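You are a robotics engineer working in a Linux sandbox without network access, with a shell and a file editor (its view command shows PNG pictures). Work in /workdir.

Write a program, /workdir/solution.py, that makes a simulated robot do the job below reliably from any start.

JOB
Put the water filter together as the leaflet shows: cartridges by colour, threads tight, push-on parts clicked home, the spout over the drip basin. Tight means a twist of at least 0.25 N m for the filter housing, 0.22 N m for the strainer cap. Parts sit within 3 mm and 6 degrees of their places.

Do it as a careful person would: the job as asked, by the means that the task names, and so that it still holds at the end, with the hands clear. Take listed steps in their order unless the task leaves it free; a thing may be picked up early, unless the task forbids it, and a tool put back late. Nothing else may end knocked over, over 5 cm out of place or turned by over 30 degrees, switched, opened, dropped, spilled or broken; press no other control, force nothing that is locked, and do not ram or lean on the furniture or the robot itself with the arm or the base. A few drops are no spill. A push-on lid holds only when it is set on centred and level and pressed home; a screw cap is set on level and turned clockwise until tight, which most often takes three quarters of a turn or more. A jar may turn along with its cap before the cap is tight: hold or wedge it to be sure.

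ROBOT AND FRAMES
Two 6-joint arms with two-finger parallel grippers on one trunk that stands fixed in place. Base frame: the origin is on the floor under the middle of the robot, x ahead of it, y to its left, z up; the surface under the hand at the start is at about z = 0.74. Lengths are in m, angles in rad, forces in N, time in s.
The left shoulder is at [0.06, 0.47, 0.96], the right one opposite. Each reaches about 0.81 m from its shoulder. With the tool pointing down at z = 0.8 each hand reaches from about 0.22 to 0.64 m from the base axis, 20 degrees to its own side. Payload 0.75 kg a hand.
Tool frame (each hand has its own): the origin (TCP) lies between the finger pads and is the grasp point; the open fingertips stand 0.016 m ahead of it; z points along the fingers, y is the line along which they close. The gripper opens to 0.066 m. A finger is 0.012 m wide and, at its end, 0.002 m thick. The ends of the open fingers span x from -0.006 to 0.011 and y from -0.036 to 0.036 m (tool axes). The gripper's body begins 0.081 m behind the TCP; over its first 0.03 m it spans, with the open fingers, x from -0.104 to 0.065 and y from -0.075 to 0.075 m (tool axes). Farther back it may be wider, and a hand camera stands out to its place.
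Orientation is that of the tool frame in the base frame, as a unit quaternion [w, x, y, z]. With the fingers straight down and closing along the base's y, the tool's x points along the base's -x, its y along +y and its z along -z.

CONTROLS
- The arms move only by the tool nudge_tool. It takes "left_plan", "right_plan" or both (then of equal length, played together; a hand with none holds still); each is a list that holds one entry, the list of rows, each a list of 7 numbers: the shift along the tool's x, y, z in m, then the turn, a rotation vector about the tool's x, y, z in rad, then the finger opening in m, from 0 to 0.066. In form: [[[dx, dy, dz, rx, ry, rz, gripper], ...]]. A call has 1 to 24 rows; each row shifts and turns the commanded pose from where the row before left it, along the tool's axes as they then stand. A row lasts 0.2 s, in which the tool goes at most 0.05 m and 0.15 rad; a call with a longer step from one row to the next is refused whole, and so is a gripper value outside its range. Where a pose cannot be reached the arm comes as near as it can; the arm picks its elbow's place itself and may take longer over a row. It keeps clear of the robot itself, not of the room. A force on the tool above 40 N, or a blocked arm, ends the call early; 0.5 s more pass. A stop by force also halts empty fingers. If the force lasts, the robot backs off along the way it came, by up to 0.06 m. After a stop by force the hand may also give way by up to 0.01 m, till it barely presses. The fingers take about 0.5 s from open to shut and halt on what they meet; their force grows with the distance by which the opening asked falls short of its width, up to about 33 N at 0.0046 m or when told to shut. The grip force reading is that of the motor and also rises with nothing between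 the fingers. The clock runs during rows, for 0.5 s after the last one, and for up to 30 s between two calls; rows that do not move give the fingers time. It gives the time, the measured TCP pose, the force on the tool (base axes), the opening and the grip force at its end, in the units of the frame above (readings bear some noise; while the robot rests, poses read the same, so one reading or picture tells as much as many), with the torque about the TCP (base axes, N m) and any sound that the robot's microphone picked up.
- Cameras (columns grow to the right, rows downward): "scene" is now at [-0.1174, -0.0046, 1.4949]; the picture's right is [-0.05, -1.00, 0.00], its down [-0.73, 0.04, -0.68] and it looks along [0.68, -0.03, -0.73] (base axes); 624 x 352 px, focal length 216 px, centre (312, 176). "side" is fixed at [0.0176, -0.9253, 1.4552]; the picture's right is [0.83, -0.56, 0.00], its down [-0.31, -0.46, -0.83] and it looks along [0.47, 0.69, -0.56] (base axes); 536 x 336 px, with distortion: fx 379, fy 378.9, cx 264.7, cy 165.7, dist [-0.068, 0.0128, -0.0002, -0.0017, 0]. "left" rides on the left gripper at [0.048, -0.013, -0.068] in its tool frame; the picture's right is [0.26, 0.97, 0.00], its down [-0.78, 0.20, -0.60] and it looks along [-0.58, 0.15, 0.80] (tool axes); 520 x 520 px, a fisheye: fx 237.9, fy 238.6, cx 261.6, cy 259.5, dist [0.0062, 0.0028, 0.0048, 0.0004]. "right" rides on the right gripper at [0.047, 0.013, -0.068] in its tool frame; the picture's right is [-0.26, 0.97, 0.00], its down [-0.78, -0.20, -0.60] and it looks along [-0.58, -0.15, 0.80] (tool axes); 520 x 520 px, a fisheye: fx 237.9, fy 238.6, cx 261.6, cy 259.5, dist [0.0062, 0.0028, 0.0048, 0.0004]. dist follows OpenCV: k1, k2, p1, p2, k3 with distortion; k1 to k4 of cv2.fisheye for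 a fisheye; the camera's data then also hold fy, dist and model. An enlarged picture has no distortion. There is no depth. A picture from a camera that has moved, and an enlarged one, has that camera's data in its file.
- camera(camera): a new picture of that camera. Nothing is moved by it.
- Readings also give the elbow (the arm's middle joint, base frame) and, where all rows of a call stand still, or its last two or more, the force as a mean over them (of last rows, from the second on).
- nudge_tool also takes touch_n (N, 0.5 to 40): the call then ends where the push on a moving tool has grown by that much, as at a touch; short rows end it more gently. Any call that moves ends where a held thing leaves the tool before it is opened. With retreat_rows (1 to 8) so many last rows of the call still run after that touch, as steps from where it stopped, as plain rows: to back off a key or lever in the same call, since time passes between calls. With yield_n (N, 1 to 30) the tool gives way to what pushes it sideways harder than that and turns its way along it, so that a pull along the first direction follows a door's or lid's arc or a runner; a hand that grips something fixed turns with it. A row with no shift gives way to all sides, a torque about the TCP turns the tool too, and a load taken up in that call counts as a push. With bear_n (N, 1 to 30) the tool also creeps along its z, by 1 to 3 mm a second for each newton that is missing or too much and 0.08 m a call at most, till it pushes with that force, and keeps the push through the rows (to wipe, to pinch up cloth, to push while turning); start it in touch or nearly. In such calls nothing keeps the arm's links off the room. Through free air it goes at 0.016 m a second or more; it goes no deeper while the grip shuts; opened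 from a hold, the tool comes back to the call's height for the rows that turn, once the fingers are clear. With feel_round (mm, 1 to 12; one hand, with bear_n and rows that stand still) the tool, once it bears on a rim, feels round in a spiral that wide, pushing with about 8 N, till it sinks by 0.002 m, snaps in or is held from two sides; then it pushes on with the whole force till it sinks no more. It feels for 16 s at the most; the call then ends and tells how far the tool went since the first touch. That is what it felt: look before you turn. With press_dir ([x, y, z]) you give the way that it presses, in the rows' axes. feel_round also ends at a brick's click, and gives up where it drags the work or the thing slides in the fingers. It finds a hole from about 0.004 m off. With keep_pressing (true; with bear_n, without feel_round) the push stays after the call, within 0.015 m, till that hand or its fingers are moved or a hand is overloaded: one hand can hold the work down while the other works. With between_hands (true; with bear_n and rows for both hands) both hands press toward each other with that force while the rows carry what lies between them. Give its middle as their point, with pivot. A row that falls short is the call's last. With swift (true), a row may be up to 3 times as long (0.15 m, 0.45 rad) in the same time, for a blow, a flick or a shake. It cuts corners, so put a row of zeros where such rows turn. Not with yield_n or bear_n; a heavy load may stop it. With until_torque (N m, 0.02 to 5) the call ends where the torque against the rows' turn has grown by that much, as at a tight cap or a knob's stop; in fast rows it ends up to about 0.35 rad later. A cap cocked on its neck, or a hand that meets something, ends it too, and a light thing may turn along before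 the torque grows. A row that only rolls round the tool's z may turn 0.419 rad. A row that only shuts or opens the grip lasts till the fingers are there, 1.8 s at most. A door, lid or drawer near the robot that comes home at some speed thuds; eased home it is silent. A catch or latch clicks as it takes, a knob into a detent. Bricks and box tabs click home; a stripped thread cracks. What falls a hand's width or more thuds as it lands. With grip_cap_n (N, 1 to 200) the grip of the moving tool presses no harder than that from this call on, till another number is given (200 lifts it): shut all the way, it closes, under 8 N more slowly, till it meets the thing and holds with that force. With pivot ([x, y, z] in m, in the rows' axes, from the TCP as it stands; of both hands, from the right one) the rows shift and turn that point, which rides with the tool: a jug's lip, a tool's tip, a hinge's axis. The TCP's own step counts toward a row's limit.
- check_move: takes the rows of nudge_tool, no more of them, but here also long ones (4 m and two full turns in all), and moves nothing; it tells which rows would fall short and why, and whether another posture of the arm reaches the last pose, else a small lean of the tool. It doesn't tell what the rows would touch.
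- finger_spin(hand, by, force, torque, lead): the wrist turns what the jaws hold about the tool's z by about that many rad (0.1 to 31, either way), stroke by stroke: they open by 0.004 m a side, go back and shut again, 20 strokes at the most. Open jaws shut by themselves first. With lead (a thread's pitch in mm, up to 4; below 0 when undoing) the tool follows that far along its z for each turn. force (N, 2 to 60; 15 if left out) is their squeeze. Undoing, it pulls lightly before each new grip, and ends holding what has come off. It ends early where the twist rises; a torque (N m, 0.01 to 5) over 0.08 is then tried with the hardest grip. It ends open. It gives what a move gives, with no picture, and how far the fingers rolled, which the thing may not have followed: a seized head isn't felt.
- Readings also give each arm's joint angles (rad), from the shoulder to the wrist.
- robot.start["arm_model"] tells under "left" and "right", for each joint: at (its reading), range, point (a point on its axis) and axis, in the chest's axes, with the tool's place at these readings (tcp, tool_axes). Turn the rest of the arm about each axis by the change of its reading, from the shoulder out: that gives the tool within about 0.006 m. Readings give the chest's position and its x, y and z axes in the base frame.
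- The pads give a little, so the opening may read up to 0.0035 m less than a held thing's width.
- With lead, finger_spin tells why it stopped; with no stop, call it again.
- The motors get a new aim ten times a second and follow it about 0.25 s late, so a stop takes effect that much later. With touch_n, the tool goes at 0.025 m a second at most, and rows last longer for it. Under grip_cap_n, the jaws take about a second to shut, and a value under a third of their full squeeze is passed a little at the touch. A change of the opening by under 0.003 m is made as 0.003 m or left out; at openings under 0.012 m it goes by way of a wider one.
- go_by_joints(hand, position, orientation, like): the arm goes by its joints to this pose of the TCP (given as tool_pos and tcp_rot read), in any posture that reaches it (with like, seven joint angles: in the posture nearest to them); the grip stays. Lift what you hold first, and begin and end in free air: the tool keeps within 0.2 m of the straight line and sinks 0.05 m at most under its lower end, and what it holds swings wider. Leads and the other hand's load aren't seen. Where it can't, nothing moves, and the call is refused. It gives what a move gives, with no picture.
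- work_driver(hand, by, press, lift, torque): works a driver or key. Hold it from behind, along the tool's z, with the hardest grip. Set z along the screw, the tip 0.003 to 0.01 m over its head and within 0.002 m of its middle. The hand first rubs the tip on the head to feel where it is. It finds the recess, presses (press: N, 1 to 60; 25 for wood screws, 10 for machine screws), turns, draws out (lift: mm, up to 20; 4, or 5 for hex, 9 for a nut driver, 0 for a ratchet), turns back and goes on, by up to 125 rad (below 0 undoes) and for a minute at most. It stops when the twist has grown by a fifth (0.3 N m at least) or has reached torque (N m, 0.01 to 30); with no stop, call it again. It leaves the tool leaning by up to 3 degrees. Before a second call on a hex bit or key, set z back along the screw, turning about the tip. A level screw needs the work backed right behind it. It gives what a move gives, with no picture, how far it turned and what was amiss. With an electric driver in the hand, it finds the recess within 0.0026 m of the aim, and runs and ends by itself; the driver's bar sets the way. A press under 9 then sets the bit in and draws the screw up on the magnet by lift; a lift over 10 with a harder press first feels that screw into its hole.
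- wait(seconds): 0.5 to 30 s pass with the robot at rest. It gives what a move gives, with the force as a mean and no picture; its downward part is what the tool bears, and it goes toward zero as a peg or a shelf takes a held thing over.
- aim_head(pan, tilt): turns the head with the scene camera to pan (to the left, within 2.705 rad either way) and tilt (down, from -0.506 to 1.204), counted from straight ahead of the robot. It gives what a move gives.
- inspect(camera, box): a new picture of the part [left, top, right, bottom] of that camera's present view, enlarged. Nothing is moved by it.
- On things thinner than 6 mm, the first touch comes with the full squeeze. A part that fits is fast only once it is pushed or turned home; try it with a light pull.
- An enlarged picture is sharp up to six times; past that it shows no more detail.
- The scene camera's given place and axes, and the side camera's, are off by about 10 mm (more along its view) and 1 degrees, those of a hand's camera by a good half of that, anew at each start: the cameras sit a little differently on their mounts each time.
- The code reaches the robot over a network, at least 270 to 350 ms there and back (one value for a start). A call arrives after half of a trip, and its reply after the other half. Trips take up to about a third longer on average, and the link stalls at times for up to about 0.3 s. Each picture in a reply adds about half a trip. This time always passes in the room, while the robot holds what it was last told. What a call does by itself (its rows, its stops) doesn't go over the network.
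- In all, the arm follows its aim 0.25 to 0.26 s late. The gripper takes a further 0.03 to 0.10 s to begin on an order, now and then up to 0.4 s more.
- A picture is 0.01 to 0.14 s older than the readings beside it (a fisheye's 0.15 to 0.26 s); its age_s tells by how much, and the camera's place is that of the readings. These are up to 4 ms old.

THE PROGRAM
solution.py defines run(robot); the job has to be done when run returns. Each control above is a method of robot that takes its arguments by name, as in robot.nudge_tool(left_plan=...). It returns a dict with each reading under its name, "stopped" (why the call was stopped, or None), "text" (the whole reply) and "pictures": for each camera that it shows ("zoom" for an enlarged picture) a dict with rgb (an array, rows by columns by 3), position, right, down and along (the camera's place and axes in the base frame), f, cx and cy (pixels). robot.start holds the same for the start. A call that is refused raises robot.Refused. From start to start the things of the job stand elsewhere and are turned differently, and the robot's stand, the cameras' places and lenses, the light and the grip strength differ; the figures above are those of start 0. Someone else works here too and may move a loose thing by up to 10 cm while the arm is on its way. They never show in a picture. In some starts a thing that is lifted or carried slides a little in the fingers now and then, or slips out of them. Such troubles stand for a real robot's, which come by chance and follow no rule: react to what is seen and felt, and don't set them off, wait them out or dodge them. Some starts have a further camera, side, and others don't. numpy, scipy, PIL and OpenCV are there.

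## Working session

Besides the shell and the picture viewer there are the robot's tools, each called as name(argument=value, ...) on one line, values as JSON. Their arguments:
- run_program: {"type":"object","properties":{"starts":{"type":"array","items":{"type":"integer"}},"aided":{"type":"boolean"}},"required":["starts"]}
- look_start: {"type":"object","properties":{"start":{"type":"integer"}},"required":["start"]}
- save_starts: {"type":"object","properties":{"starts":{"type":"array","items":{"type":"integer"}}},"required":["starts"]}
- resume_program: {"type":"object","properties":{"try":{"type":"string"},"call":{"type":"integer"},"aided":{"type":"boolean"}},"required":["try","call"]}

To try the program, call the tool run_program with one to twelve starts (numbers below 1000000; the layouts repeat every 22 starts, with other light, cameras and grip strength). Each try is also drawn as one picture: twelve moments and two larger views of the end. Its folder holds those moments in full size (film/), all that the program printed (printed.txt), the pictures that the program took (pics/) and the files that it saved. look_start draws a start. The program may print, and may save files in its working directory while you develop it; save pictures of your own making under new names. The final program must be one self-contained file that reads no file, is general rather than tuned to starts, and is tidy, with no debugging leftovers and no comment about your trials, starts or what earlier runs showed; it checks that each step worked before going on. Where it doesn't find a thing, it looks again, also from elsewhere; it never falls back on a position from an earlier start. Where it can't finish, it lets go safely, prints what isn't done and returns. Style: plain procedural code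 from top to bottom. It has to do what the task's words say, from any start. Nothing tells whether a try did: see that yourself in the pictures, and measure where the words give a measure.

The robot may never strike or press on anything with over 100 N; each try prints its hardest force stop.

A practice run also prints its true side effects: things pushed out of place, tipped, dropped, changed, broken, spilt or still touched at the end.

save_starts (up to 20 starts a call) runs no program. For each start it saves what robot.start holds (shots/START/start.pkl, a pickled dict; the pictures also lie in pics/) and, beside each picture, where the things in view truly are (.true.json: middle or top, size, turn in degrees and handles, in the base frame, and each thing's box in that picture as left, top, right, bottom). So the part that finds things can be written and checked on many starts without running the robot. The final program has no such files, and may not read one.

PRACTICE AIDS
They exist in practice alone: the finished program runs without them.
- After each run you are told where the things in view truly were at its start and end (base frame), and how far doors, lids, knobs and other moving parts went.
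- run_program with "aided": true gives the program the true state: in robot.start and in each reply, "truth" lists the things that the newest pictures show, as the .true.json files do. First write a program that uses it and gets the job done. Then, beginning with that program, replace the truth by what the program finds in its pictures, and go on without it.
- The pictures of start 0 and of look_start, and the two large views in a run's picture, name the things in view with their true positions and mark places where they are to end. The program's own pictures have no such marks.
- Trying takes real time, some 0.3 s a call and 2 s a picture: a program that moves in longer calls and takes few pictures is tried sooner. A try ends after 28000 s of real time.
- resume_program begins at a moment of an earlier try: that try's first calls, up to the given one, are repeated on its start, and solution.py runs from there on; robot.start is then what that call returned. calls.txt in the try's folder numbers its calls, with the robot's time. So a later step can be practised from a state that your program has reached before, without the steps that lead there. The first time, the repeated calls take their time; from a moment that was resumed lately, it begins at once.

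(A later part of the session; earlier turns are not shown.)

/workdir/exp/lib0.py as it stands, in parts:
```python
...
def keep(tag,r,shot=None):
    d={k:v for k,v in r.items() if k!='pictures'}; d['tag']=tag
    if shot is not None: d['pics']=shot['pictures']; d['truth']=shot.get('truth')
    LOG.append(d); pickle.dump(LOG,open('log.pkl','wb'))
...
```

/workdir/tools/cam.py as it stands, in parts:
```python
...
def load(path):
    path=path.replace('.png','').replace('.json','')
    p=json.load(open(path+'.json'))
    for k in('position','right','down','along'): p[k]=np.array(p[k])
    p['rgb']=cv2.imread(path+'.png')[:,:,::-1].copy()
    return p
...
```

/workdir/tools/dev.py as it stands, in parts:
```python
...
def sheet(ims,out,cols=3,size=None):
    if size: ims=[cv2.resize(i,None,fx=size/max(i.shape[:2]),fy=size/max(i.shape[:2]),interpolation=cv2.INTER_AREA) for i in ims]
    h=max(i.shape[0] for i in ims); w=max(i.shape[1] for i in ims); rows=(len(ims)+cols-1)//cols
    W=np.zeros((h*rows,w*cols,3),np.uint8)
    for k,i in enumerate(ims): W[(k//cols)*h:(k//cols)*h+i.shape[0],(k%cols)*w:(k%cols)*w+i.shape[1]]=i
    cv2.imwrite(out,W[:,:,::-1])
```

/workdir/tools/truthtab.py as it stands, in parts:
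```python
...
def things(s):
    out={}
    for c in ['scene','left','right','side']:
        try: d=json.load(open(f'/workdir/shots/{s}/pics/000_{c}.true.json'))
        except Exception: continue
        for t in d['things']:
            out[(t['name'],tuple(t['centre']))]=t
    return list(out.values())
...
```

```bash
cd /workdir; cat src/i_handling.py src/j_mounting.py
```

```text
# ---------------------------------------------------------------- seeing what the hand works on


def hidden_by(hand, view, *left_out):
    """All that a hand's picture shows besides some parts: the table, the other things and the fingers."""
    return TABLE + surroundings(*left_out) + moved(view["tool"], fingers(ARMS[hand]["gap"]))


def fit_part(views, kind, T, others, spread, reach):
    motion, share, count, _ = fit(views, moved(T, SHAPES[kind]), others, T[:3, 3], np.diag(spread), reach)
    return motion @ T, share * min(count / 30, 1)


def both_views(robot, hand, kind, T):
    """A wide and an enlarged picture of a part at T."""
    points = apply(T, part_balls(kind)[:, :3])
    return [look(robot, hand), look_closely(robot, hand, points[points[:, 2] < points[:, 2].min() + 0.09])]


def locate(robot, hand, part):
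    """Finds exactly where a part rests, from where the hand is. False if it is not about where it was."""
    kind = part["kind"]
    tilt = 0.05 if kind == "spout" or not part.get("level", True) else 0.01
    views = both_views(robot, hand, kind, part["T"])
    others = hidden_by(hand, views[0], part)
    T, share = fit_part(views[:1], kind, part["T"], others, [0.006, 0.006, 0.002, tilt, tilt, 0.12], 24)
    T, share = fit_part(views, kind, T, others, [0.002, 0.002, 0.001, tilt, tilt, 0.05], 12)
    if share > 0.35:
        part["T"] = T
    return share > 0.35


def see_grip(hand, views):
    """Finds how the held part lies in the fingers: about as it was taken unless the pictures show that it has slid."""
    arm = ARMS[hand]
    at = views[0]["tool"]
    solids, others = moved(at @ arm["grip"], SHAPES[arm["holds"]["kind"]]), hidden_by(hand, views[0])
    in_tool = np.kron(np.eye(2), at[:3, :3].T)
    fits = [fit(views, solids, others, apply(at, [FINGER_X, 0, 0.008]), np.diag(spread) @ in_tool, reach) for spread, reach in
            (([0.001, 0.0005, 0.001, 0.003, 0.01, 0.008], 10), ([0.004, 0.0007, 0.004, 0.03, 0.12, 0.05], 32))]
    motion, share, _, _ = fits[int(fits[1][1] > 1.1 * fits[0][1] + 0.02)]
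    if share > 0.3:
        arm["grip"] = inv(at) @ motion @ at @ arm["grip"]
    return share > 0.3


def see_base(hand, views):
    """The small motion that takes the base to where this hand sees it from where it is."""
    arm = ARMS[hand]
    at = views[0]["tool"]
    basin = [solid for part in ROOM["parts"] if part["done"] and part["kind"] == "basin" for solid in shape_of(part)]
    others = [solid for part in ROOM["parts"] if part["T"] is not None and not (part["done"] and part["kind"] == "basin")
              for solid in moved(held_pose(hand) if part is arm["holds"] else part["T"], SHAPES[part["kind"]])]
    others += TABLE + moved(at, fingers(arm["gap"]))
    motion, share, _, _ = fit(views, moved(ROOM["base"], BASE) + basin, others, at[:3, 3], free_motions(0.002, 0.006), 16)
    return motion if share > 0.4 else np.eye(4)


# ---------------------------------------------------------------- taking parts and setting them down

SQUEEZE, RING_SQUEEZE = dict(ring=8, gauze=12), 2
STEP_DOWN, EXACT = 0.002, (0.0003, 0.001, 0.8 * DEG)


def held_pose(hand):
    return tool(hand) @ ARMS[hand]["grip"]


def foot_of(kind):
    return part_balls(kind)[:, 2].min() * UP


def above_table(at):
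    """The tool's pose, raised if its fingertips would touch the table."""
    corners = apply(at, [(FINGER_X + x, y, FINGER_END) for x in (-0.006, 0.006) for y in (-0.03, 0.03)])
    return shifted(at, max(TABLE_TOP + 0.0003 - corners[:, 2].min(), 0) * UP)


def approach(robot, hand, at, width):
    """Brings the open fingers from their backed-off pose round a part."""
    ARMS[hand]["opening"] = opening_for(width)
    slide(robot, hand, at @ pose([0, 0, -0.03]))
    slide(robot, hand, at, 0.008)
    trim(robot, hand, at, np.array([0, 0, 0.01]))


def back_off(robot, hand):
    slide(robot, hand, tool(hand) @ pose([0, 0, -BACK_OFF]))
    if ARMS[hand]["unsure"]:
        settle_aim(robot, hand, ARMS[hand]["angles"].copy())


def still_held(hand):
    """Whether the fingers stand as far apart as the part is wide. A part that is gone counts as lost."""
    arm = ARMS[hand]
    if arm["gap"] < (0.004 if arm["holds"]["kind"] == "ring" else max(0.4 * arm["width"], 0.004)):
        arm["holds"].update(T=None, last=held_pose(hand))
        arm.update(holds=None, opening=WIDE_OPEN)
    return arm["holds"] is not None


def take(robot, hand, part, at, width):
    """Grips a part with the tool at a pose, corrected by a look from near by, and lifts it."""
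    arm = ARMS[hand]
    grip = inv(at) @ part["T"]
    arm["opening"] = WIDE_OPEN
    travel(robot, hand, angles_for(hand, at @ pose([0, 0, -BACK_OFF])))
    if not locate(robot, hand, part):
        part.update(T=None, last=part["T"])
        return False
    at = above_table(part["T"] @ inv(grip))
    approach(robot, hand, at, width)
    set_opening(robot, hand, 0, grip_cap_n=SQUEEZE.get(part["kind"], 200))
    missed = difference(inv(tool(hand)) @ at, np.eye(4)) * [1, 0, 1, 0, 1, 0]
    arm.update(holds=part, grip=twist(missed, np.zeros(3)) @ inv(at) @ part["T"], width=width)
    slide(robot, hand, shifted(tool(hand), lift_for(part) * UP), 0.008)
    return still_held(hand)


def let_go(robot, hand):
    """Opens the fingers and backs off the way they came."""
    arm = ARMS[hand]
    arm["holds"]["T"] = held_pose(hand)
    set_opening(robot, hand, opening_for(arm["width"]), grip_cap_n=200)
    arm["holds"] = None
    back_off(robot, hand)


def best_pose(hand, places, rise):
    """Of some places, each with a cost, the pose for the held part that suits the arm best; None if none will do."""
    arm = ARMS[hand]
    poses = np.concatenate([T @ pose(R=rot_z(spins(arm["holds"]["kind"]))) for T, _ in places])
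    cost = tool_costs(hand, poses @ inv(arm["grip"]), arm["width"], surroundings(), rise)
    cost = cost + np.repeat([extra for _, extra in places], len(poses) // len(places))
    return poses[cost.argmin()] if np.isfinite(cost.min()) else None


def carry(robot, hand, places, rise):
    """Carries the held part to over the best of some places. Returns its pose there, None if that can't be done."""
    T = best_pose(hand, places, rise)
    if T is not None:
        travel(robot, hand, angles_for(hand, shifted(T, rise * UP) @ inv(ARMS[hand]["grip"])))
    return T if still_held(hand) else None


def height_over(hand, T):
    return (held_pose(hand) - T)[2, 3]


def lower(robot, hand, T, sink):
    """Lowers the held part towards T till it is stopped, gently and keeping it over T. Returns how high it stays.

    It goes in short steps while it may meet the rim of its seat, which is sink above T.
    """
    arm = ARMS[hand]
    foot = apply(arm["grip"], foot_of(arm["holds"]["kind"]))
    asked = height = height_over(hand, T)
    for _ in range(30):
        inside = 0.004 < height < sink - 0.005 and height - asked < 0.002
        step = height - 0.002 if inside else STEP_DOWN
        asked = (height if height > sink + 0.004 else asked) - step
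        correct(robot, hand, shifted(T, (height - step) * UP) @ inv(arm["grip"]), foot, EXACT)
        height = height_over(hand, T)
        if height - asked > 0.0035 or height < -0.003:
            break
    return height


def ease(robot, hand):
    """Takes the push off what the hand has set down, so that the hand doesn't spring when it lets go."""
    arm = ARMS[hand]
    send(robot, hand, [arm["angles"] - lag(hand, arm["angles"], 0.5 * arm["way"]) - arm["bias"]] * 2)


def put_down(robot, hand, places):
    """Sets the held part down on the table, at the best of some places."""
    arm = ARMS[hand]
    part = arm["holds"]
    for _ in range(2):
        T = carry(robot, hand, [(place, 0) for place in places], LIFT)
        if T is None or part["kind"] == "ring":
            break
        before = arm["grip"]
        see_grip(hand, [look(robot, hand)])
        if np.linalg.norm(difference(arm["grip"], before)[3:]) < 5 * DEG:
            break
    if arm["holds"] is None:
        return
    if T is None:
        T = shifted(held_pose(hand), (TABLE_TOP - apply(held_pose(hand), part_balls(part["kind"])[:, :3])[:, 2].min()) * UP)
    slide(robot, hand, shifted(T, 0.006 * UP) @ inv(arm["grip"]), 0.008)
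    lower(robot, hand, T, 0)
    ease(robot, hand)
    let_go(robot, hand)
    part.update(T=shifted(T, (part["T"] - T)[:3, 3] * [1, 1, 0]), level=True)
# ---------------------------------------------------------------- putting a held part on its seat

PRESS_FORCES, TIGHT_TWIST = (20, 28, 33), 0.4
TRIAL_OFFSETS = [(0, 0), (0, 0), (0.0012, 0), (-0.0012, 0), (0, 0.0012), (0, -0.0012)]


def line_up(robot, hand, seat, height):
    """Holds the part this far over its seat, going by pictures that show both.

    Returns the seat as the hand sees it, or None if the part is gone or has slid so that it can't be put on.
    """
    arm = ARMS[hand]
    part = arm["holds"]
    for _ in range(3):
        views = both_views(robot, hand, part["kind"], held_pose(hand))
        see_grip(hand, views)
        seen = see_base(hand, views) @ seat
        goal = seen @ inv(arm["grip"])
        if not still_held(hand) or np.isinf(tool_costs(hand, goal[None], arm["width"], surroundings(), height, -0.003)[0]):
            return None
        error = difference(shifted(seen, height * UP), held_pose(hand))
        if np.linalg.norm(error[:3]) < 0.003 and np.linalg.norm(error[3:]) < 2.5 * DEG:
            break
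        slide(robot, hand, shifted(goal, height * UP), 0.006)
    return seen


def put_on(robot, hand, seat):
    """Brings the held part down on its seat; where it meets the rim it is raised and tried again. False if it has to be regripped."""
    arm = ARMS[hand]
    part = arm["holds"]
    hover = part["sink"] + 0.012
    if part["kind"] in HEADROOM:
        if part["kind"] == "ring":
            set_opening(robot, hand, 0, grip_cap_n=RING_SQUEEZE)
        seen = line_up(robot, hand, seat, headroom(part))
        if seen is None:
            return False
        slide(robot, hand, shifted(seen, hover * UP) @ inv(arm["grip"]), 0.006)
    for attempt, offset in enumerate(TRIAL_OFFSETS):
        seen = line_up(robot, hand, seat, hover)
        if seen is None:
            return False
        height = lower(robot, hand, shifted(seen, [*offset, 0]), part["sink"])
        if height < max(0.55 * part["sink"], 0.0025) or attempt == len(TRIAL_OFFSETS) - 1:
            break
        slide(robot, hand, shifted(tool(hand), (hover - height) * UP), 0.004)
    ease(robot, hand)
    let_go(robot, hand)
    return True


def seated(robot, hand, part):
    """Looks whether a part that was let go rests on its seat, however it is turned about its axis, and notes where it is."""
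    kind, released = part["kind"], part["T"]
    part["T"] = pose(seat_of(part)[:3, 3], levelled(released)[:3, :3])
    views = both_views(robot, hand, kind, part["T"])
    motion = see_base(hand, views)
    views = [dict(view, T=inv(motion) @ view["T"], tool=inv(motion) @ view["tool"]) for view in views]
    others = hidden_by(hand, views[0], part)
    home, share = fit_part(views, kind, part["T"], others, [0.0007, 0.0007, 0.001, 0.003, 0.003, 0.1], 12)
    loose, other = max([fit_part(views, kind, T, others, [0.004, 0.004, 0.004, 0.12, 0.12, 0.1], 32) for T in (part["T"], released)],
                       key=lambda result: result[1])
    off = difference(loose, part["T"])
    astray = np.hypot(*off[:2]) > 0.003 or off[2] > max(0.5 * part["sink"], 0.0015) or np.hypot(*off[3:5]) > 3 * DEG
    if share > 0.3 and not (astray and other > 1.15 * share + 0.02):
        part.update(T=home, level=True)
        return True
    part.update(T=loose if other > 0.4 else None, last=loose, level=False)
    return False


# ---------------------------------------------------------------- turning and pressing parts home


def widest_swing(part, angle):
    """The hand, the grip's width and the tool's poses for the longest swing, of up to angle, about a seated part's axis."""
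    tools, widths, for_mounting = grips(part["kind"])
    solids, best = surroundings(part), (0, None)
    round_part = len(spins(part["kind"])) > 4
    steps = int(abs(angle) / (8 * DEG)) + 1
    turns = np.arange(steps + 1 + 45 * round_part) * angle / steps
    for hand, width in itertools.product(SIDE, np.unique(widths[for_mounting])):
        swings = levelled(part["T"]) @ pose(R=rot_z(turns)) @ tools[for_mounting & (widths == width)][:, None]
        cost = tool_costs(hand, swings.reshape(-1, 4, 4), width, solids, 0.01).reshape(swings.shape[:2])
        fine = (np.maximum(cost[:, 1:], cost[:, :-1]) < 8) & (abs(np.diff(angles_for(hand, swings), axis=1)).max(2) < 0.45)
        for first in range(len(turns) - steps):
            lengths = np.cumprod(fine[:, first:first + steps], 1).sum(1)
            for k in np.flatnonzero(lengths):
                worth = lengths[k] / (1 + 0.1 * cost[k, first:first + lengths[k] + 1].mean())
                if worth > best[0]:
                    best = (worth, (hand, width, swings[k, first:first + lengths[k] + 1]))
    return best[1]


def reach_for(robot, hand, part, tools):
    """Goes to where the first of these tool poses is backed off, and returns them as they lie by a look at the base."""
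    ARMS[hand]["opening"] = WIDE_OPEN
    travel(robot, hand, angles_for(hand, tools[0] @ pose([0, 0, -BACK_OFF])))
    return see_base(hand, [look(robot, hand)]) @ tools


def screw_tight(robot, part):
    """Turns a seated part clockwise, stroke by stroke, till two strokes in a row end against the twist."""
    part["T"] = pose(seat_of(part)[:3, 3])
    plan = widest_swing(part, -144 * DEG)
    if plan is None:
        return False
    hand, width, swing = plan
    swing = reach_for(robot, hand, part, swing)
    approach(robot, hand, swing[0], width)
    turned, stops = 0, 0
    while turned < 5 * 360 * DEG and stops < 2:
        now = shifted(swing, -min(turned / (2 * np.pi) * PITCH[part["kind"]], 0.007) * UP)
        set_opening(robot, hand, 0, grip_cap_n=200)
        if ARMS[hand]["gap"] < width - 0.008:
            break
        reply = follow(robot, hand, angles_for(hand, shifted(now[1:], -0.002 * UP)), rest=0, free=False, until_torque=TIGHT_TWIST)
        reached = np.argmin([np.linalg.norm(difference(T, tool(hand))[3:]) for T in now])
        turned += max(reached, 1) * 8 * DEG
        stops = stops + 1 if "torque" in str(reply["stopped"]) else 0
        ARMS[hand]["opening"] = opening_for(width)
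        send(robot, hand, [ARMS[hand]["angles"] - lag(hand, ARMS[hand]["angles"], 0)] * 2)
        if stops < 2:
            follow(robot, hand, angles_for(hand, now[reached::-1]))
    ARMS[hand]["opening"] = opening_for(width)
    back_off(robot, hand)
    return stops == 2


def turn_left(part):
    """How far a seated part still has to turn about its axis."""
    return wrap(heading(seat_of(part)[:3, 0]) - heading(part["T"][:3, 0]))


def swivel(robot, part):
    """Turns a seated spout or elbow till it points the way that the leaflet shows."""
    for _ in range(5):
        if abs(turn_left(part)) < 2.5 * DEG:
            break
        plan = widest_swing(part, turn_left(part))
        if plan is None:
            break
        hand, width, swing = plan
        grip = inv(swing[0]) @ part["T"]
        swing = reach_for(robot, hand, part, swing)
        approach(robot, hand, swing[0], width)
        set_opening(robot, hand, 0, grip_cap_n=200)
        ARMS[hand].update(holds=part, grip=grip, width=width)
        follow(robot, hand, angles_for(hand, swing[1:]), rest=2, free=False)
        ease(robot, hand)
        let_go(robot, hand)
        if not seated(robot, hand, part):
            return False
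    return abs(turn_left(part)) < 5 * DEG


def pressing_pose(part):
    """The hand, the tool's pose and its point with which a part is best pressed: on its top, or the spout on its collar."""
    top = 0.0315 if part["kind"] == "spout" else part_balls(part["kind"])[:, 2].max()
    azimuth, lean = np.reshape(np.meshgrid(np.arange(-90, 91, 7.5) * DEG, np.arange(0, 61, 7.5) * DEG), (2, -1))
    points = np.array([FINGER_X, 0, FINGER_END]) + np.minimum(lean / (12 * DEG), 1)[:, None] * [0.0055, 0, 0]
    tools = pose(apply(part["T"], top * UP), leaning(azimuth, lean)) @ pose(-points)
    width = 0.01 if part["kind"] == "spout" else -0.012
    solids = surroundings(part) + shape_of(part)[3:] * (part["kind"] == "spout")
    cost = np.array([tool_costs(hand, tools, width, solids, 0.01) + 4 * angles_for(hand, tools)[:, 3] ** 2 for hand in SIDE])
    side, k = np.unravel_index(np.nanargmin(cost), cost.shape)
    return (list(SIDE)[side], tools[k], points[k]) if np.isfinite(cost[side, k]) else None


def press_home(robot, part, clicks):
    """Presses a seated part, harder each time, till more than this many clicks have been heard."""
    plan = pressing_pose(part)
    if plan is None or HEARD["clicks"] > clicks:
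        return HEARD["clicks"] > clicks
    hand, at, point = plan
    at = reach_for(robot, hand, part, at[None])[0]
    if part["kind"] == "spout":
        approach(robot, hand, shifted(at, 0.003 * UP), 0.01)
        set_opening(robot, hand, 0, grip_cap_n=200)
    else:
        ARMS[hand]["opening"] = 0
        slide(robot, hand, shifted(at, 0.012 * UP))
        trim(robot, hand, shifted(at, 0.004 * UP), point, (0.0015, 0.002, 3 * DEG))
        correct(robot, hand, shifted(at, -0.004 * UP), point, EXACT)
    for force in PRESS_FORCES:
        push(robot, hand, point, force)
        if HEARD["clicks"] > clicks:
            break
    if part["kind"] == "spout":
        set_opening(robot, hand, opening_for(0.01))
    else:
        slide(robot, hand, shifted(tool(hand), 0.012 * UP), 0.006)
    back_off(robot, hand)
    return HEARD["clicks"] > clicks


# ---------------------------------------------------------------- one part, from the table to its place


def bring(robot, part):
    """Takes a part, regrips it on the table where that is needed, and puts it on its seat. Returns the hand that did."""
    for _ in range(10):
        if part["T"] is None and not find_again(robot, part):
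            return None
        plan = plan_grip(part)
        if plan is None:
            return None
        hand, at, width, place = plan
        if not take(robot, hand, part, at, width):
            continue
        if place is None:
            seat = carry(robot, hand, seatings(part), headroom(part))
            if seat is not None and put_on(robot, hand, seat):
                return hand
        if ARMS[hand]["holds"] is not None:
            if place is None:
                slide(robot, hand, shifted(tool(hand), max(headroom(part) - height_over(hand, seat_of(part)), 0) * UP), 0.008)
            put_down(robot, hand, resting_places(part, surroundings()) if place is None else [place])
    return None


def mount_part(robot, part):
    """Does one step of the leaflet and checks it, beginning again where it has not worked."""
    for _ in range(4):
        clicks = HEARD["clicks"]
        hand = bring(robot, part)
        if hand is None:
            return False
        if not seated(robot, hand, part) or (len(spins(part["kind"])) == 1 and not swivel(robot, part)):
            continue
        if part["kind"] in PITCH and not screw_tight(robot, part):
            continue
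        if part["kind"] not in CLICKED or press_home(robot, part, clicks):
            return True
    return False
```

```bash
cd /workdir; cat exp/devlog.py exp/e6.py tools/dev.py tools/build.py tools/showfit.py tools/plantest.py
```

```text
# ---- development only: logging
import pickle, time, os
np.set_printoptions(precision=4, suppress=True, linewidth=220)
CALLS = []
LOG = open('log.txt', 'w', buffering=1)
FITLOG = open('fitlog.txt', 'w', buffering=1)
def say(*a): print(*a, file=LOG)
class Logged:
    def __init__(self, robot):
        self.robot, self.start, self.Refused, self.n, self.clock = robot, robot.start, robot.Refused, 0, 0
        self.truth = robot.start.get('truth')
    def __getattr__(self, name):
        f = getattr(self.robot, name)
        def call(**kw):
            r = f(**kw); self.n += 1
            if r.get('truth') is not None: self.truth = r['truth']
            if 'clock' in r: self.clock = r['clock']
            CALLS.append(dict(n=self.n, name=name, kw=kw, reply={k: v for k, v in r.items() if k != 'pictures'}, aim={h: ARMS[h].get('aim') for h in ARMS}, way={h: ARMS[h]['way'].copy() for h in ARMS}))
            if r.get('stopped') or r.get('heard') or 'out of reach' in r.get('text', ''):
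                say('   [%d]' % self.n, name, 'stopped=%s' % str(r.get('stopped'))[:110] if r.get('stopped') else '', 'heard=%s' % r.get('heard') if r.get('heard') else '', 'OUT OF REACH' if 'out of reach' in r.get('text', '') else '')
            return r
        return call
def dump(name='calls.pkl', what=None):
    pickle.dump(CALLS if what is None else what, open(name, 'wb'))
def overlay(view, solids, others=(), scale=1, gain=1.3, img=None, col=(0, 255, 0)):
    im = cv2.resize(np.uint8(np.clip(view['image'] * gain, 0, 255)), None, fx=scale, fy=scale, interpolation=cv2.INTER_CUBIC) if img is None else img
    e = visible_edges(view, solids, list(others))
    for p in e['pixels']:
        q = (p + 0.5) * scale - 0.5
        cv2.circle(im, (int(round(q[0] * 16)), int(round(q[1] * 16))), 12, col, -1, cv2.LINE_AA, 4)
    return im
FITS = []
_fit = fit
def fit(views, solids, others, centre, freedom, reach=12, rounds=3):
    r = _fit(views, solids, others, centre, freedom, reach, rounds)
    if DEV.get('fits'):
        n = DEV['robot'].n; k = len(FITS)
        FITS.append(dict(n=n, views=[dict(v, image=np.uint8(v['image'] + 0.5), fits=None) for v in views], solids=solids, others=others, centre=centre, freedom=freedom, reach=reach, result=r))
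        print('fit %d call %d: %d solids share %.2f n %.0f' % (k, n, len(solids), r[1], r[2]), 'move', mm(apply(r[0], centre) - centre), np.round(turn_vector(r[0][:3, :3]) / DEG, 1), file=FITLOG)
    return r
DEV = {}
def mm(v): return np.round(np.asarray(v) * 1e3, 1)
def checkpoint(robot, tag):
    dump('ck_%d.pkl' % robot.n, (ARMS, ROOM, robot.n, DEV.get('shift'), HEARD))
def restore(robot, path):
    arms, room, robot.n, DEV['shift'], heard = pickle.load(open(path, 'rb')); ARMS.update(arms); ROOM.update(room); HEARD.update(heard)
def finish():
    dump(); dump('fits.pkl', FITS)
NAMES={'seal ring':'ring','sediment cartridge':'sediment','carbon cartridge':'carbon','membrane cartridge':'membrane','gauze strainer':'gauze','drip basin':'basin','drip grid':'grid','filter housing':'housing','strainer cap':'cap','inlet elbow':'elbow','tap knob':'knob','swan-neck spout':'spout'}
def truth_parts(things,shift=np.zeros(3)):
    out=[]
    for t in things:
        if t['name'] not in NAMES: continue
        k=NAMES[t['name']]; y=t['yaw']*DEG; R=rot_z(y)@rot_y(t['tilt']*DEG); p=np.array(t['centre'],float)
        if k=='elbow' and t['tilt']>45: R=rot_z(y-np.pi/2)@rot_y(t['tilt']*DEG)@rot_z(-np.pi/2)
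        if k=='elbow': p=p-R@[0.0048,0,0]
        if k=='spout': R=rot_z(y-np.pi/2)@rot_y(t['tilt']*DEG); p=p-R@[0.0395,0,0.081]
        out.append(dict(kind=k,T=pose(p+shift,R),done=False))
    return out
def truth_room(things,shift=np.zeros(3)):
    parts=ROOM['parts']=truth_parts(things,shift)
    rings=sorted([p['T'][:3,3] for p in parts if p['kind']=='ring'],key=lambda p:p[1])
    ROOM['board']=pose([*rings[1][:2],TABLE_TOP],rot_z(heading(rings[2]-rings[0])-np.pi/2))
    T=[p['T'] for p in parts if p['kind']=='spout'][0]
    ROOM['block']=pose([*T[:2,3],TABLE_TOP],levelled(T)[:3,:3])
    ROOM['fixtures']=moved(ROOM['board'],BOARD)+moved(ROOM['block'],BLOCK)
def assign(part,job):
    kind,place,height,yaw,sink=job
    part.update(seat=pose([*place,height],rot_z(yaw*DEG)),sink=sink)
def true_of(robot, kind, T):
    c = [p['T'] for p in truth_parts(robot.truth, DEV['shift']) if p['kind'] == kind]
    return min(c, key=lambda X: np.linalg.norm(X[:3, 3] - T[:3, 3])) if c else None
def tell(robot, tag, kind, T):
    X = true_of(robot, kind, T); B = inv(ROOM['base'])
    tilt = lambda T: np.round((B @ T)[:2, 2] / DEG, 1)
    say('   %-10s est' % tag, mm((B @ T)[:3, 3]), tilt(T), 'true', *((mm((B @ X)[:3, 3]), 'tilt %.0f' % (np.arccos(X[2, 2]) / DEG), 'yaw %.0f' % (heading((B @ X)[:3, 0]) / DEG), 'diff', mm(T[:3, 3] - X[:3, 3])) if X is not None else ('unseen',)))
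def state(robot, hand, tag):
    arm = ARMS[hand]; T = inv(ROOM['base']) @ tool(hand) @ (arm['grip'] if arm['holds'] is not None else np.eye(4))
    say('   %-10s [%d] at' % (tag, robot.n), mm(T[:3, 3]), np.round(T[:2, 2] / DEG, 1), 'gap %.1f' % (arm['gap'] * 1e3), 'F', arm['wrench'][:3], 'M', arm['wrench'][3:])
def begin(robot):
    meet_arms(robot)
    for h in ARMS:
        follow(robot, h, joint_line(h, ARMS[h]['angles'], rest_angles(h)), rest=0); settle_aim(robot, h, rest_angles(h))
    say('base', find_base(robot), ROOM['base'][:3, 3], heading(ROOM['base'][:3, 0]) / DEG)
    things = robot.truth
    for h in ARMS:
        ok = learn_arm(robot, h); arm = ARMS[h]
        say(h, ok, len(arm['sightings']), 'rms', np.round(learn_faults(h).std(0), 1), 'off', np.round(arm['faults'][:6] / DEG, 1), 'stand', mm(arm['faults'][12:15]))
        park(robot, h)
    DEV['shift'] = (ARMS['left']['faults'][12:15] + ARMS['right']['faults'][12:15]) / 2 * [1, 1, 0]
    truth_room(things, DEV['shift']); say('parts', len(ROOM['parts']))
    checkpoint(robot, 'calibrated')
def find_again(robot, part):
    say('find again'); park(robot, 'left'); park(robot, 'right'); robot.camera(camera='scene')
    c = [p['T'] for p in truth_parts(robot.truth, DEV['shift']) if p['kind'] == part['kind']]
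    if not c or DEV.setdefault('again', [0]).count(id(part)) > 1: return False
    DEV['again'].append(id(part)); part['T'] = min(c, key=lambda T: np.linalg.norm((T - part['last'])[:3, 3])); return True
def run(robot):
    robot = DEV['robot'] = Logged(robot)
    try:
        begin(robot); DEV['fits'] = True
        y = ROOM['board'][:2, 3] - DEV['shift'][:2]
        lay = min(LAY, key=lambda k: np.linalg.norm(LAY[k] - y))
        for j in {0: [0, 2, 13, 14, 15], 1: [9, 10, 11], 2: [1, 4, 6], 3: [13, 14, 0, 3, 11, 15], 8: [2, 5, 11, 15, 13]}[lay]:
            c = [p for p in ROOM['parts'] if p['kind'] == ORDER[j][0] and not p['done']]
            if not c: continue
            part = c[0]; assign(part, ORDER[j])
            if part['kind'] == 'grid': part['seat'] = inv(ROOM['base']) @ [p for p in ROOM['parts'] if p['kind'] == 'basin'][0]['T'] @ pose([0, 0, 0.0115])
            mount_part(robot, part); part['done'] = True
            if j in (3, 4, 5): press_home(robot, part, HEARD['clicks'])
    except Exception:
        say(traceback.format_exc())
    finally:
        finish()
LAY={k:np.array(v) for k,v in {0: [0.362, -0.344], 1: [0.46, -0.386], 2: [0.475, -0.438], 3: [0.43, -0.346], 8: [0.406, -0.381]}.items()}
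import glob,pickle,sys,os,json
_src=''.join(open(f).read()+'\n' for f in sorted(glob.glob('/workdir/src/*.py')))
exec(compile(_src,'built','exec'),globals())
np.set_printoptions(precision=4,suppress=True,linewidth=200)
def load_pic(path):
    path=path.replace('.png','').replace('.json','')
    p=json.load(open(path+'.json'))
    for k in('position','right','down','along'): p[k]=np.array(p[k])
    p['rgb']=cv2.imread(path+'.png')[:,:,::-1].copy()
    return p
def overlay(view,solids,others=(),scale=2,gain=1.3,crop=False,img=None,col=(0,255,0)):
    im=cv2.resize(np.uint8(np.clip(view['image']*gain,0,255)),None,fx=scale,fy=scale,interpolation=cv2.INTER_CUBIC) if img is None else img
    e=visible_edges(view,solids,list(others))
    for p,s in zip(e['pixels'],e['step']):
        q=(p+0.5)*scale-0.5
        cv2.circle(im,(int(round(q[0]*16)),int(round(q[1]*16))),12,col if not np.isnan(s[0]) else (255,0,255),-1,cv2.LINE_AA,4)
    if crop and len(e['pixels']):
        lo=np.maximum((e['pixels'].min(0)-15)*scale,0).astype(int); hi=((e['pixels'].max(0)+15)*scale).astype(int)
        im=im[lo[1]:hi[1],lo[0]:hi[0]]
    return im
def sheet(ims,out,cols=3,size=None):
    if size: ims=[cv2.resize(i,None,fx=size/max(i.shape[:2]),fy=size/max(i.shape[:2]),interpolation=cv2.INTER_AREA) for i in ims]
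    h=max(i.shape[0] for i in ims); w=max(i.shape[1] for i in ims); rows=(len(ims)+cols-1)//cols
    W=np.zeros((h*rows,w*cols,3),np.uint8)
    for k,i in enumerate(ims): W[(k//cols)*h:(k//cols)*h+i.shape[0],(k%cols)*w:(k%cols)*w+i.shape[1]]=i
    cv2.imwrite(out,W[:,:,::-1])
import glob,sys
s=''.join(open(f).read().rstrip()+'\n\n\n' for f in sorted(glob.glob('/workdir/src/*.py'))+sys.argv[1:]).rstrip()+'\n'
compile(s,'solution','exec'); open('/workdir/solution.py','w').write(s); print(len(s.splitlines()),'lines')
exec(open('/workdir/tools/dev.py').read())
# showfit.py size cols run:k[:viewindex][c] ...   (c = crop)
ims=[]; cache={}
for a in sys.argv[3:]:
    crop=a.endswith('c'); a=a.rstrip('c').split(':'); 
    if a[0] not in cache: cache={a[0]:pickle.load(open(f'/workdir/runs/{a[0].replace("_","_start")}/fits.pkl','rb'))}
    F=cache[a[0]][int(a[1])]; v=F['views'][int(a[2]) if len(a)>2 else -1]; v=dict(v,image=np.float32(v['image']))
    S=int(sys.argv[1]); sol=moved(F['result'][0],F['solids']); sc=S/520
    if crop:
        e=visible_edges(v,sol,F['others'])['pixels']
        if len(e): sc=min(4,S/(np.ptp(e,axis=0).max()+30))
    im=overlay(v,sol,F['others'],scale=sc,crop=crop)[::-1,::-1].copy()
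    cv2.putText(im,'%s:%s %.2f'%(a[0],a[1],F['result'][1]),(3,14),0,0.45,(255,255,0),1,cv2.LINE_AA); ims.append(im)
sheet(ims,'/workdir/view/a.png',int(sys.argv[2]))
exec(open('/workdir/tools/dev.py').read()); exec(open('/workdir/tools/truthparts.py').read())
sys.path.insert(0,'tools'); from truthtab import things
import time
for h in SIDE: ARMS[h]=dict(faults=FAULT_USUAL,holds=None)
bases=pickle.load(open('/workdir/view/bases.pkl','rb'))
d=lambda hand,T:'%d/%d'%(np.arccos(-T[2,2])/DEG,wrap(heading(T[:3,2])-heading(T[:3,3]-shoulder(hand)))/DEG)+('' if T[2,0]<0.01 else '^')
for s in map(int,sys.argv[2:]):
    truth_room(things(s)); ROOM['base']=bases[s]; print('--- layout',s,ROOM['base'][:2,3],len(ROOM['parts']),flush=True)
    for job in ORDER:
        c=[p for p in ROOM['parts'] if p['kind']==job[0] and not p['done']]
        if not c: print('missing',job[0]); continue
        part=c[0]; assign(part,job); line=job[0].ljust(9)+'%.2f,%.2f'%tuple(part['T'][:2,3]); t0=time.time(); worst=0
        for k in range(4):
            plan=plan_grip(part)
            if plan is None: line+=' NO PLAN'; worst=99; break
            hand,T,w,place=plan; c1=tool_costs(hand,T[None],w,surroundings(part),LIFT)[0]
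            ARMS[hand].update(holds=part,grip=inv(T)@part['T'],width=w); rise=headroom(part) if place is None else LIFT
            goal=best_pose(hand,seatings(part) if place is None else [(place,0)],rise); T2=goal@inv(ARMS[hand]['grip']); c2=tool_costs(hand,T2[None],w,surroundings(),rise)[0]; ARMS[hand]['holds']=None
            line+=' | %s w%d %s (%.1f) > %s (%.1f)'%(hand[0],w*1e3,d(hand,T),c1,d(hand,T2),c2)+('' if place is None else ' @%.2f,%.2f'%tuple(place[:2,3])); worst=max(worst,c1,c2)
            part['T']=goal
            if place is None: break
        if worst==99: part['T']=seat_of(part)
        while len(spins(job[0]))==1 and abs(turn_left(part))>0.04:
            p=widest_swing(part,turn_left(part)); line+=' swivel %d:'%(turn_left(part)/DEG)+('NONE' if p is None else '%d %s'%(len(p[2])-1,d(p[0],p[2][0])))
            if p is None: worst=99; break
            part['T']=p[2][-1]@inv(p[2][0])@part['T']
        part['T']=seat_of(part); part['done']=True
        if job[0] in PITCH:
            p=widest_swing(part,-144*DEG); line+=' swing '+('NONE' if p is None else '%s %d %s'%(p[0][0],8*(len(p[2])-1),d(p[0],p[2][0]))); worst=max(worst,99*(p is None or len(p[2])<6))
        if job[0] in CLICKED:
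            p=pressing_pose(part); line+=' press '+('NONE' if p is None else p[0][0]+' '+d(p[0],p[1])); worst=max(worst,99*(p is None))
        if worst>float(sys.argv[1]): print(line,' %.0fs'%(time.time()-t0),flush=True)
```

```bash
cd /workdir; ls runs/016_start8 runs/016_start8/film | head -60; ls runs/016_start8/pics | wc -l; ls shots/3 shots/3/pics; cat tools/truthtab.py; python3 tools/truthtab.py 3
```

```text
runs/016_start8:
calls.pkl
calls.txt
ck_143.pkl
ck_204.pkl
ck_45.pkl
ck_522.pkl
ck_556.pkl
ck_99.pkl
film
film.png
fitlog.txt
fits.pkl
log.txt
pics
printed.txt
solution.py

runs/016_start8/film:
00_0s.png
01_32s.png
02_72s.png
03_113s.png
04_158s.png
05_220s.png
06_277s.png
07_383s.png
08_526s.png
09_649s.png
10_758s.png
11_865s.png
278
shots/3:
pics
start.pkl

shots/3/pics:
000_left.json
000_left.png
000_left.true.json
000_right.json
000_right.png
000_right.true.json
000_scene.json
000_scene.png
000_scene.true.json
000_side.json
000_side.png
000_side.true.json
import json,glob,sys
def things(s):
    out={}
    for c in ['scene','left','right','side']:
        try: d=json.load(open(f'/workdir/shots/{s}/pics/000_{c}.true.json'))
        except Exception: continue
        for t in d['things']:
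            out[(t['name'],tuple(t['centre']))]=t
    return list(out.values())
if __name__=='__main__':
    for s in map(int,sys.argv[1:]):
        print('---',s)
        for t in sorted(things(s),key=lambda t:t['name']):
            print('  %-20s'%t['name'],t['centre'],t['size'],t['yaw'],t['tilt'],t['foot_top_z'], {k:v for k,v in t.items() if k not in('name','centre','size','yaw','tilt','foot_top_z','box')} or '')
--- 3
  carbon cartridge     [0.625, 0.35, 0.784] [0.036, 0.036, 0.088] -113.0 0 [0.74, 0.828] 
  drip basin           [0.593, -0.346, 0.75] [0.058, 0.058, 0.02] -97.0 0 [0.74, 0.76] 
  drip grid            [0.592, -0.249, 0.75] [0.05, 0.05, 0.021] -71.0 0 [0.74, 0.761] 
  filter housing       [0.334, 0.231, 0.769] [0.058, 0.058, 0.13] -104.0 90 [0.739, 0.798] 
  filter housing       [0.489, 0.454, 0.769] [0.058, 0.058, 0.13] -82.0 90 [0.739, 0.798] 
  filter housing       [0.396, 0.402, 0.769] [0.058, 0.058, 0.13] -107.0 90 [0.739, 0.798] 
  gauze strainer       [0.516, 0.335, 0.756] [0.016, 0.016, 0.033] -102.0 0 [0.74, 0.773] 
  inlet elbow          [0.685, 0.413, 0.75] [0.032, 0.022, 0.036] -56.0 96 [0.736, 0.765] 
  membrane cartridge   [0.439, 0.263, 0.784] [0.036, 0.036, 0.088] -28.0 0 [0.74, 0.828] 
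  seal ring            [0.411, -0.27, 0.759] [0.058, 0.058, 0.004] -76.0 0 [0.757, 0.761] 
  seal ring            [0.43, -0.346, 0.759] [0.058, 0.058, 0.004] -76.0 0 [0.757, 0.761] 
  seal ring            [0.448, -0.422, 0.759] [0.058, 0.058, 0.004] -76.0 0 [0.757, 0.761] 
  sediment cartridge   [0.55, 0.274, 0.784] [0.036, 0.036, 0.088] 157.0 0 [0.74, 0.828] 
  strainer cap         [0.389, -0.059, 0.754] [0.035, 0.035, 0.028] 96.0 0 [0.74, 0.768] 
  swan-neck spout      [0.689, -0.336, 0.835] [0.025, 0.104, 0.162] 9.0 3 [0.752, 0.919] 
  tap knob             [0.734, -0.447, 0.751] [0.032, 0.032, 0.022] 155.0 0 [0.74, 0.762] 
```

View /workdir/start0/pics/000_scene.png

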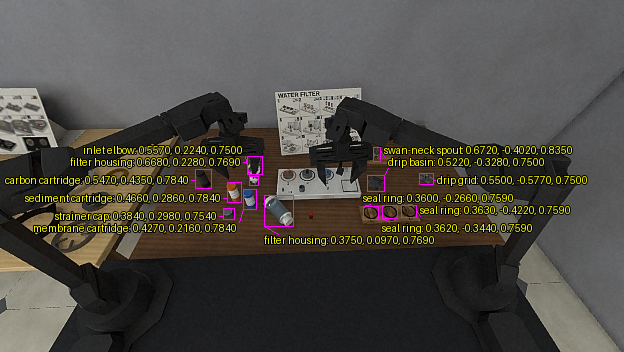

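```bash
cd /workdir; cat exp/e2.py; cat exp/survey.py; cat tools/bases.py; python3 - <<'E'
import pickle
k=pickle.load(open('runs/010_start47/keep.pkl','rb'))
print(type(k), k.keys() if hasattr(k,'keys') else len(k))
for a,b in (k.items() if hasattr(k,'items') else enumerate(k)):
    print(a,type(b), (list(b.keys()) if hasattr(b,'keys') else len(b) if hasattr(b,'__len__') else b))
E
```

```text
def run(robot):
    robot = Logged(robot)
    meet_arms(robot); h = 'left'; arm = ARMS[h]
    follow(robot, 'right', joint_line('right', ARMS['right']['angles'], rest_angles('right')))
    p = np.array([0.56, 0.03, 0.93]); T = pose(p, leaning(heading(p - shoulder(h)), 35 * DEG))
    q = solve_chain(h, T)
    send(robot, h, joint_line(h, arm['angles'], q)); out = []
    def show(tag):
        out.append('%s %s %s' % (tag, np.round((arm['angles'] - q) * 1e3).astype(int), np.round((arm['angles'] - arm['aim']) * 1e3).astype(int)))
    show('rows')
    for k in range(3): send(robot, h, [arm['aim']] * 2); show('zero')
    note_readings(robot.wait(seconds=3)); show('wait')
    r = robot.go_by_joints(hand=h, position=p.tolist(), orientation=np.roll(Rotation.from_matrix(T[:3, :3]).as_quat(), 1).tolist()); note_readings(r); show('joints')
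    for k in range(2): send(robot, h, [arm['aim']] * 2); show('zero')
    for j, step, n in ((1, 0.006, 8), (2, 0.004, 8), (4, 0.002, 6), (0, 0.002, 6)):
        for sign in (1, -1):
            for k in range(n):
                send(robot, h, [arm['aim'] + sign * step * np.eye(6)[j]] * 2); show('j%d %+d' % (j, sign))
    open('out.txt', 'w').write('\n'.join(out)); dump()
import numpy as np, time
from scipy.spatial.transform import Rotation as Rot

def quat_R(q): return Rot.from_quat([q[1],q[2],q[3],q[0]]).as_matrix()
def R_quat(R):
    q=Rot.from_matrix(R).as_quat(); return [q[3],q[0],q[1],q[2]]
def rows_to(p0,R0,p1,R1,g,n):
    rv=Rot.from_matrix(R0.T@R1).as_rotvec()/n
    R=R0; rows=[]
    for i in range(n):
        rows.append(list(R.T@(p1-p0)/n)+list(rv)+[g]); R=R@Rot.from_rotvec(rv).as_matrix()
    return [[float(x) for x in r] for r in rows]
def run(robot):
    t0=time.time()
    D=np.diag([-1.,1,-1]); s=robot.start
    plans={}
    for h,sg in (('left',1),('right',-1)):
        R1=Rot.from_rotvec([0,0,sg*0.6]).as_matrix()@D
        plans[h+'_plan']=[rows_to(np.array(s[h+'_tool_pos']),quat_R(s[h+'_tcp_rot']),np.array([0.27,sg*0.62,1.1]),R1,0.066,16)]
    r=robot.nudge_tool(**plans)
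    print(r['left_tool_pos'],r['right_tool_pos'],r['stopped'],time.time()-t0)
    r=robot.aim_head(pan=0,tilt=0.87)
    r=robot.camera(camera='scene'); p=r['pictures']['scene']
    print(time.time()-t0)
    def proj(X):
        d=np.array(X)-p['position']; return np.array([d@p['right'],d@p['down']])/(d@p['along'])*p['f']+[p['cx'],p['cy']]
    f=p['f']; w=624*f/900; h=352*f/900
    for x in (0.70,0.39):
        for y in ((0.40,-0.05,-0.5) if x>0.5 else (0.40,-0.03,-0.46)):
            c=proj([x,y,0.76])
            r=robot.inspect(camera='scene',box=[c[0]-w/2,c[1]-h/2,c[0]+w/2,c[1]+h/2])
            print(r['text'],time.time()-t0)
exec(open('/workdir/tools/dev.py').read())
out={}
for s in range(22):
    K=pickle.load(open(f'/workdir/shots/{s}/start.pkl','rb')); v=classify(make_view(K['pictures']['scene']))
    g=max([search(v,BASE,[pose([x,y,PLATE_TOP],rot_z(yaw*DEG)) for yaw in range(-6,7,3)],0.06,0.004) for x in (0.57,) for y in (-0.06,0.06)],key=lambda g:g[0])
    out[s]=g[1]; print(s,np.round(g[1][:2,3],3),round(heading(g[1][:3,0])/DEG),round(g[0],2),end=' | ')
pickle.dump(out,open('/workdir/view/bases.pkl','wb'))
<class 'dict'> dict_keys(['tiles', 'base', 'lens', 'left', 'right'])
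tiles <class 'list'> 6
base <class 'numpy.ndarray'> 4
lens <class 'dict'> ['T', 'f', 'c', 'fisheye', 'image', 'usable', 'fits', 'open']
left <class 'dict'> ['faults', 'sightings', 'way', 'opening', 'holds', 'read', 'angles', 'gap', 'wrench', 'aim', 'told_mount', 'mount']
right <class 'dict'> ['faults', 'sightings', 'way', 'opening', 'holds', 'read', 'angles', 'gap', 'wrench', 'aim', 'told_mount', 'mount']
```

```bash
cd /workdir; python3 - <<'E'
exec(open('/workdir/tools/dev.py').read())
k=pickle.load(open('runs/010_start47/keep.pkl','rb'))
print(k['tiles'][0].keys())
sheet([np.uint8(np.clip(np.float32(t['image'])*1.3,0,255)) for t in k['tiles']],'view/a.png',2)
sys.path.insert(0,'tools'); from truthtab import things
import collections
P=collections.defaultdict(list)
for s in range(40):
    for t in things(s): P[t['name']].append(t['centre']+[t['tilt']])
for n,v in P.items():
    v=np.array(v); print('%-22s n=%d x %.2f..%.2f y %.2f..%.2f'%(n,len(v),v[:,0].min(),v[:,0].max(),v[:,1].min(),v[:,1].max()), 'z',sorted(set(v[:,2])), 'tilt',sorted(set(v[:,3])))
E
```

```text
dict_keys(['T', 'f', 'c', 'fisheye', 'image', 'usable'])
seal ring              n=120 x 0.31..0.56 y -0.53..-0.17 z [np.float64(0.759)] tilt [np.float64(0.0)]
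sediment cartridge     n=40 x 0.30..0.75 y 0.05..0.43 z [np.float64(0.784)] tilt [np.float64(0.0)]
carbon cartridge       n=40 x 0.30..0.76 y 0.16..0.51 z [np.float64(0.784)] tilt [np.float64(0.0)]
membrane cartridge     n=40 x 0.37..0.68 y 0.04..0.32 z [np.float64(0.784)] tilt [np.float64(0.0)]
gauze strainer         n=40 x 0.30..0.72 y -0.03..0.48 z [np.float64(0.756)] tilt [np.float64(0.0)]
drip basin             n=40 x 0.50..0.74 y -0.56..-0.23 z [np.float64(0.75)] tilt [np.float64(0.0)]
drip grid              n=40 x 0.27..0.76 y -0.68..-0.16 z [np.float64(0.75)] tilt [np.float64(0.0)]
filter housing         n=120 x 0.27..0.81 y 0.01..0.55 z [np.float64(0.769), np.float64(0.805)] tilt [np.float64(0.0), np.float64(90.0)]
strainer cap           n=40 x 0.30..0.59 y -0.07..0.44 z [np.float64(0.754)] tilt [np.float64(0.0)]
inlet elbow            n=40 x 0.30..0.77 y 0.01..0.52 z [np.float64(0.75)] tilt [np.float64(96.0)]
tap knob               n=40 x 0.29..0.75 y -0.63..-0.06 z [np.float64(0.751)] tilt [np.float64(0.0)]
swan-neck spout        n=40 x 0.66..0.76 y -0.44..-0.24 z [np.float64(0.835)] tilt [np.float64(3.0)]
```

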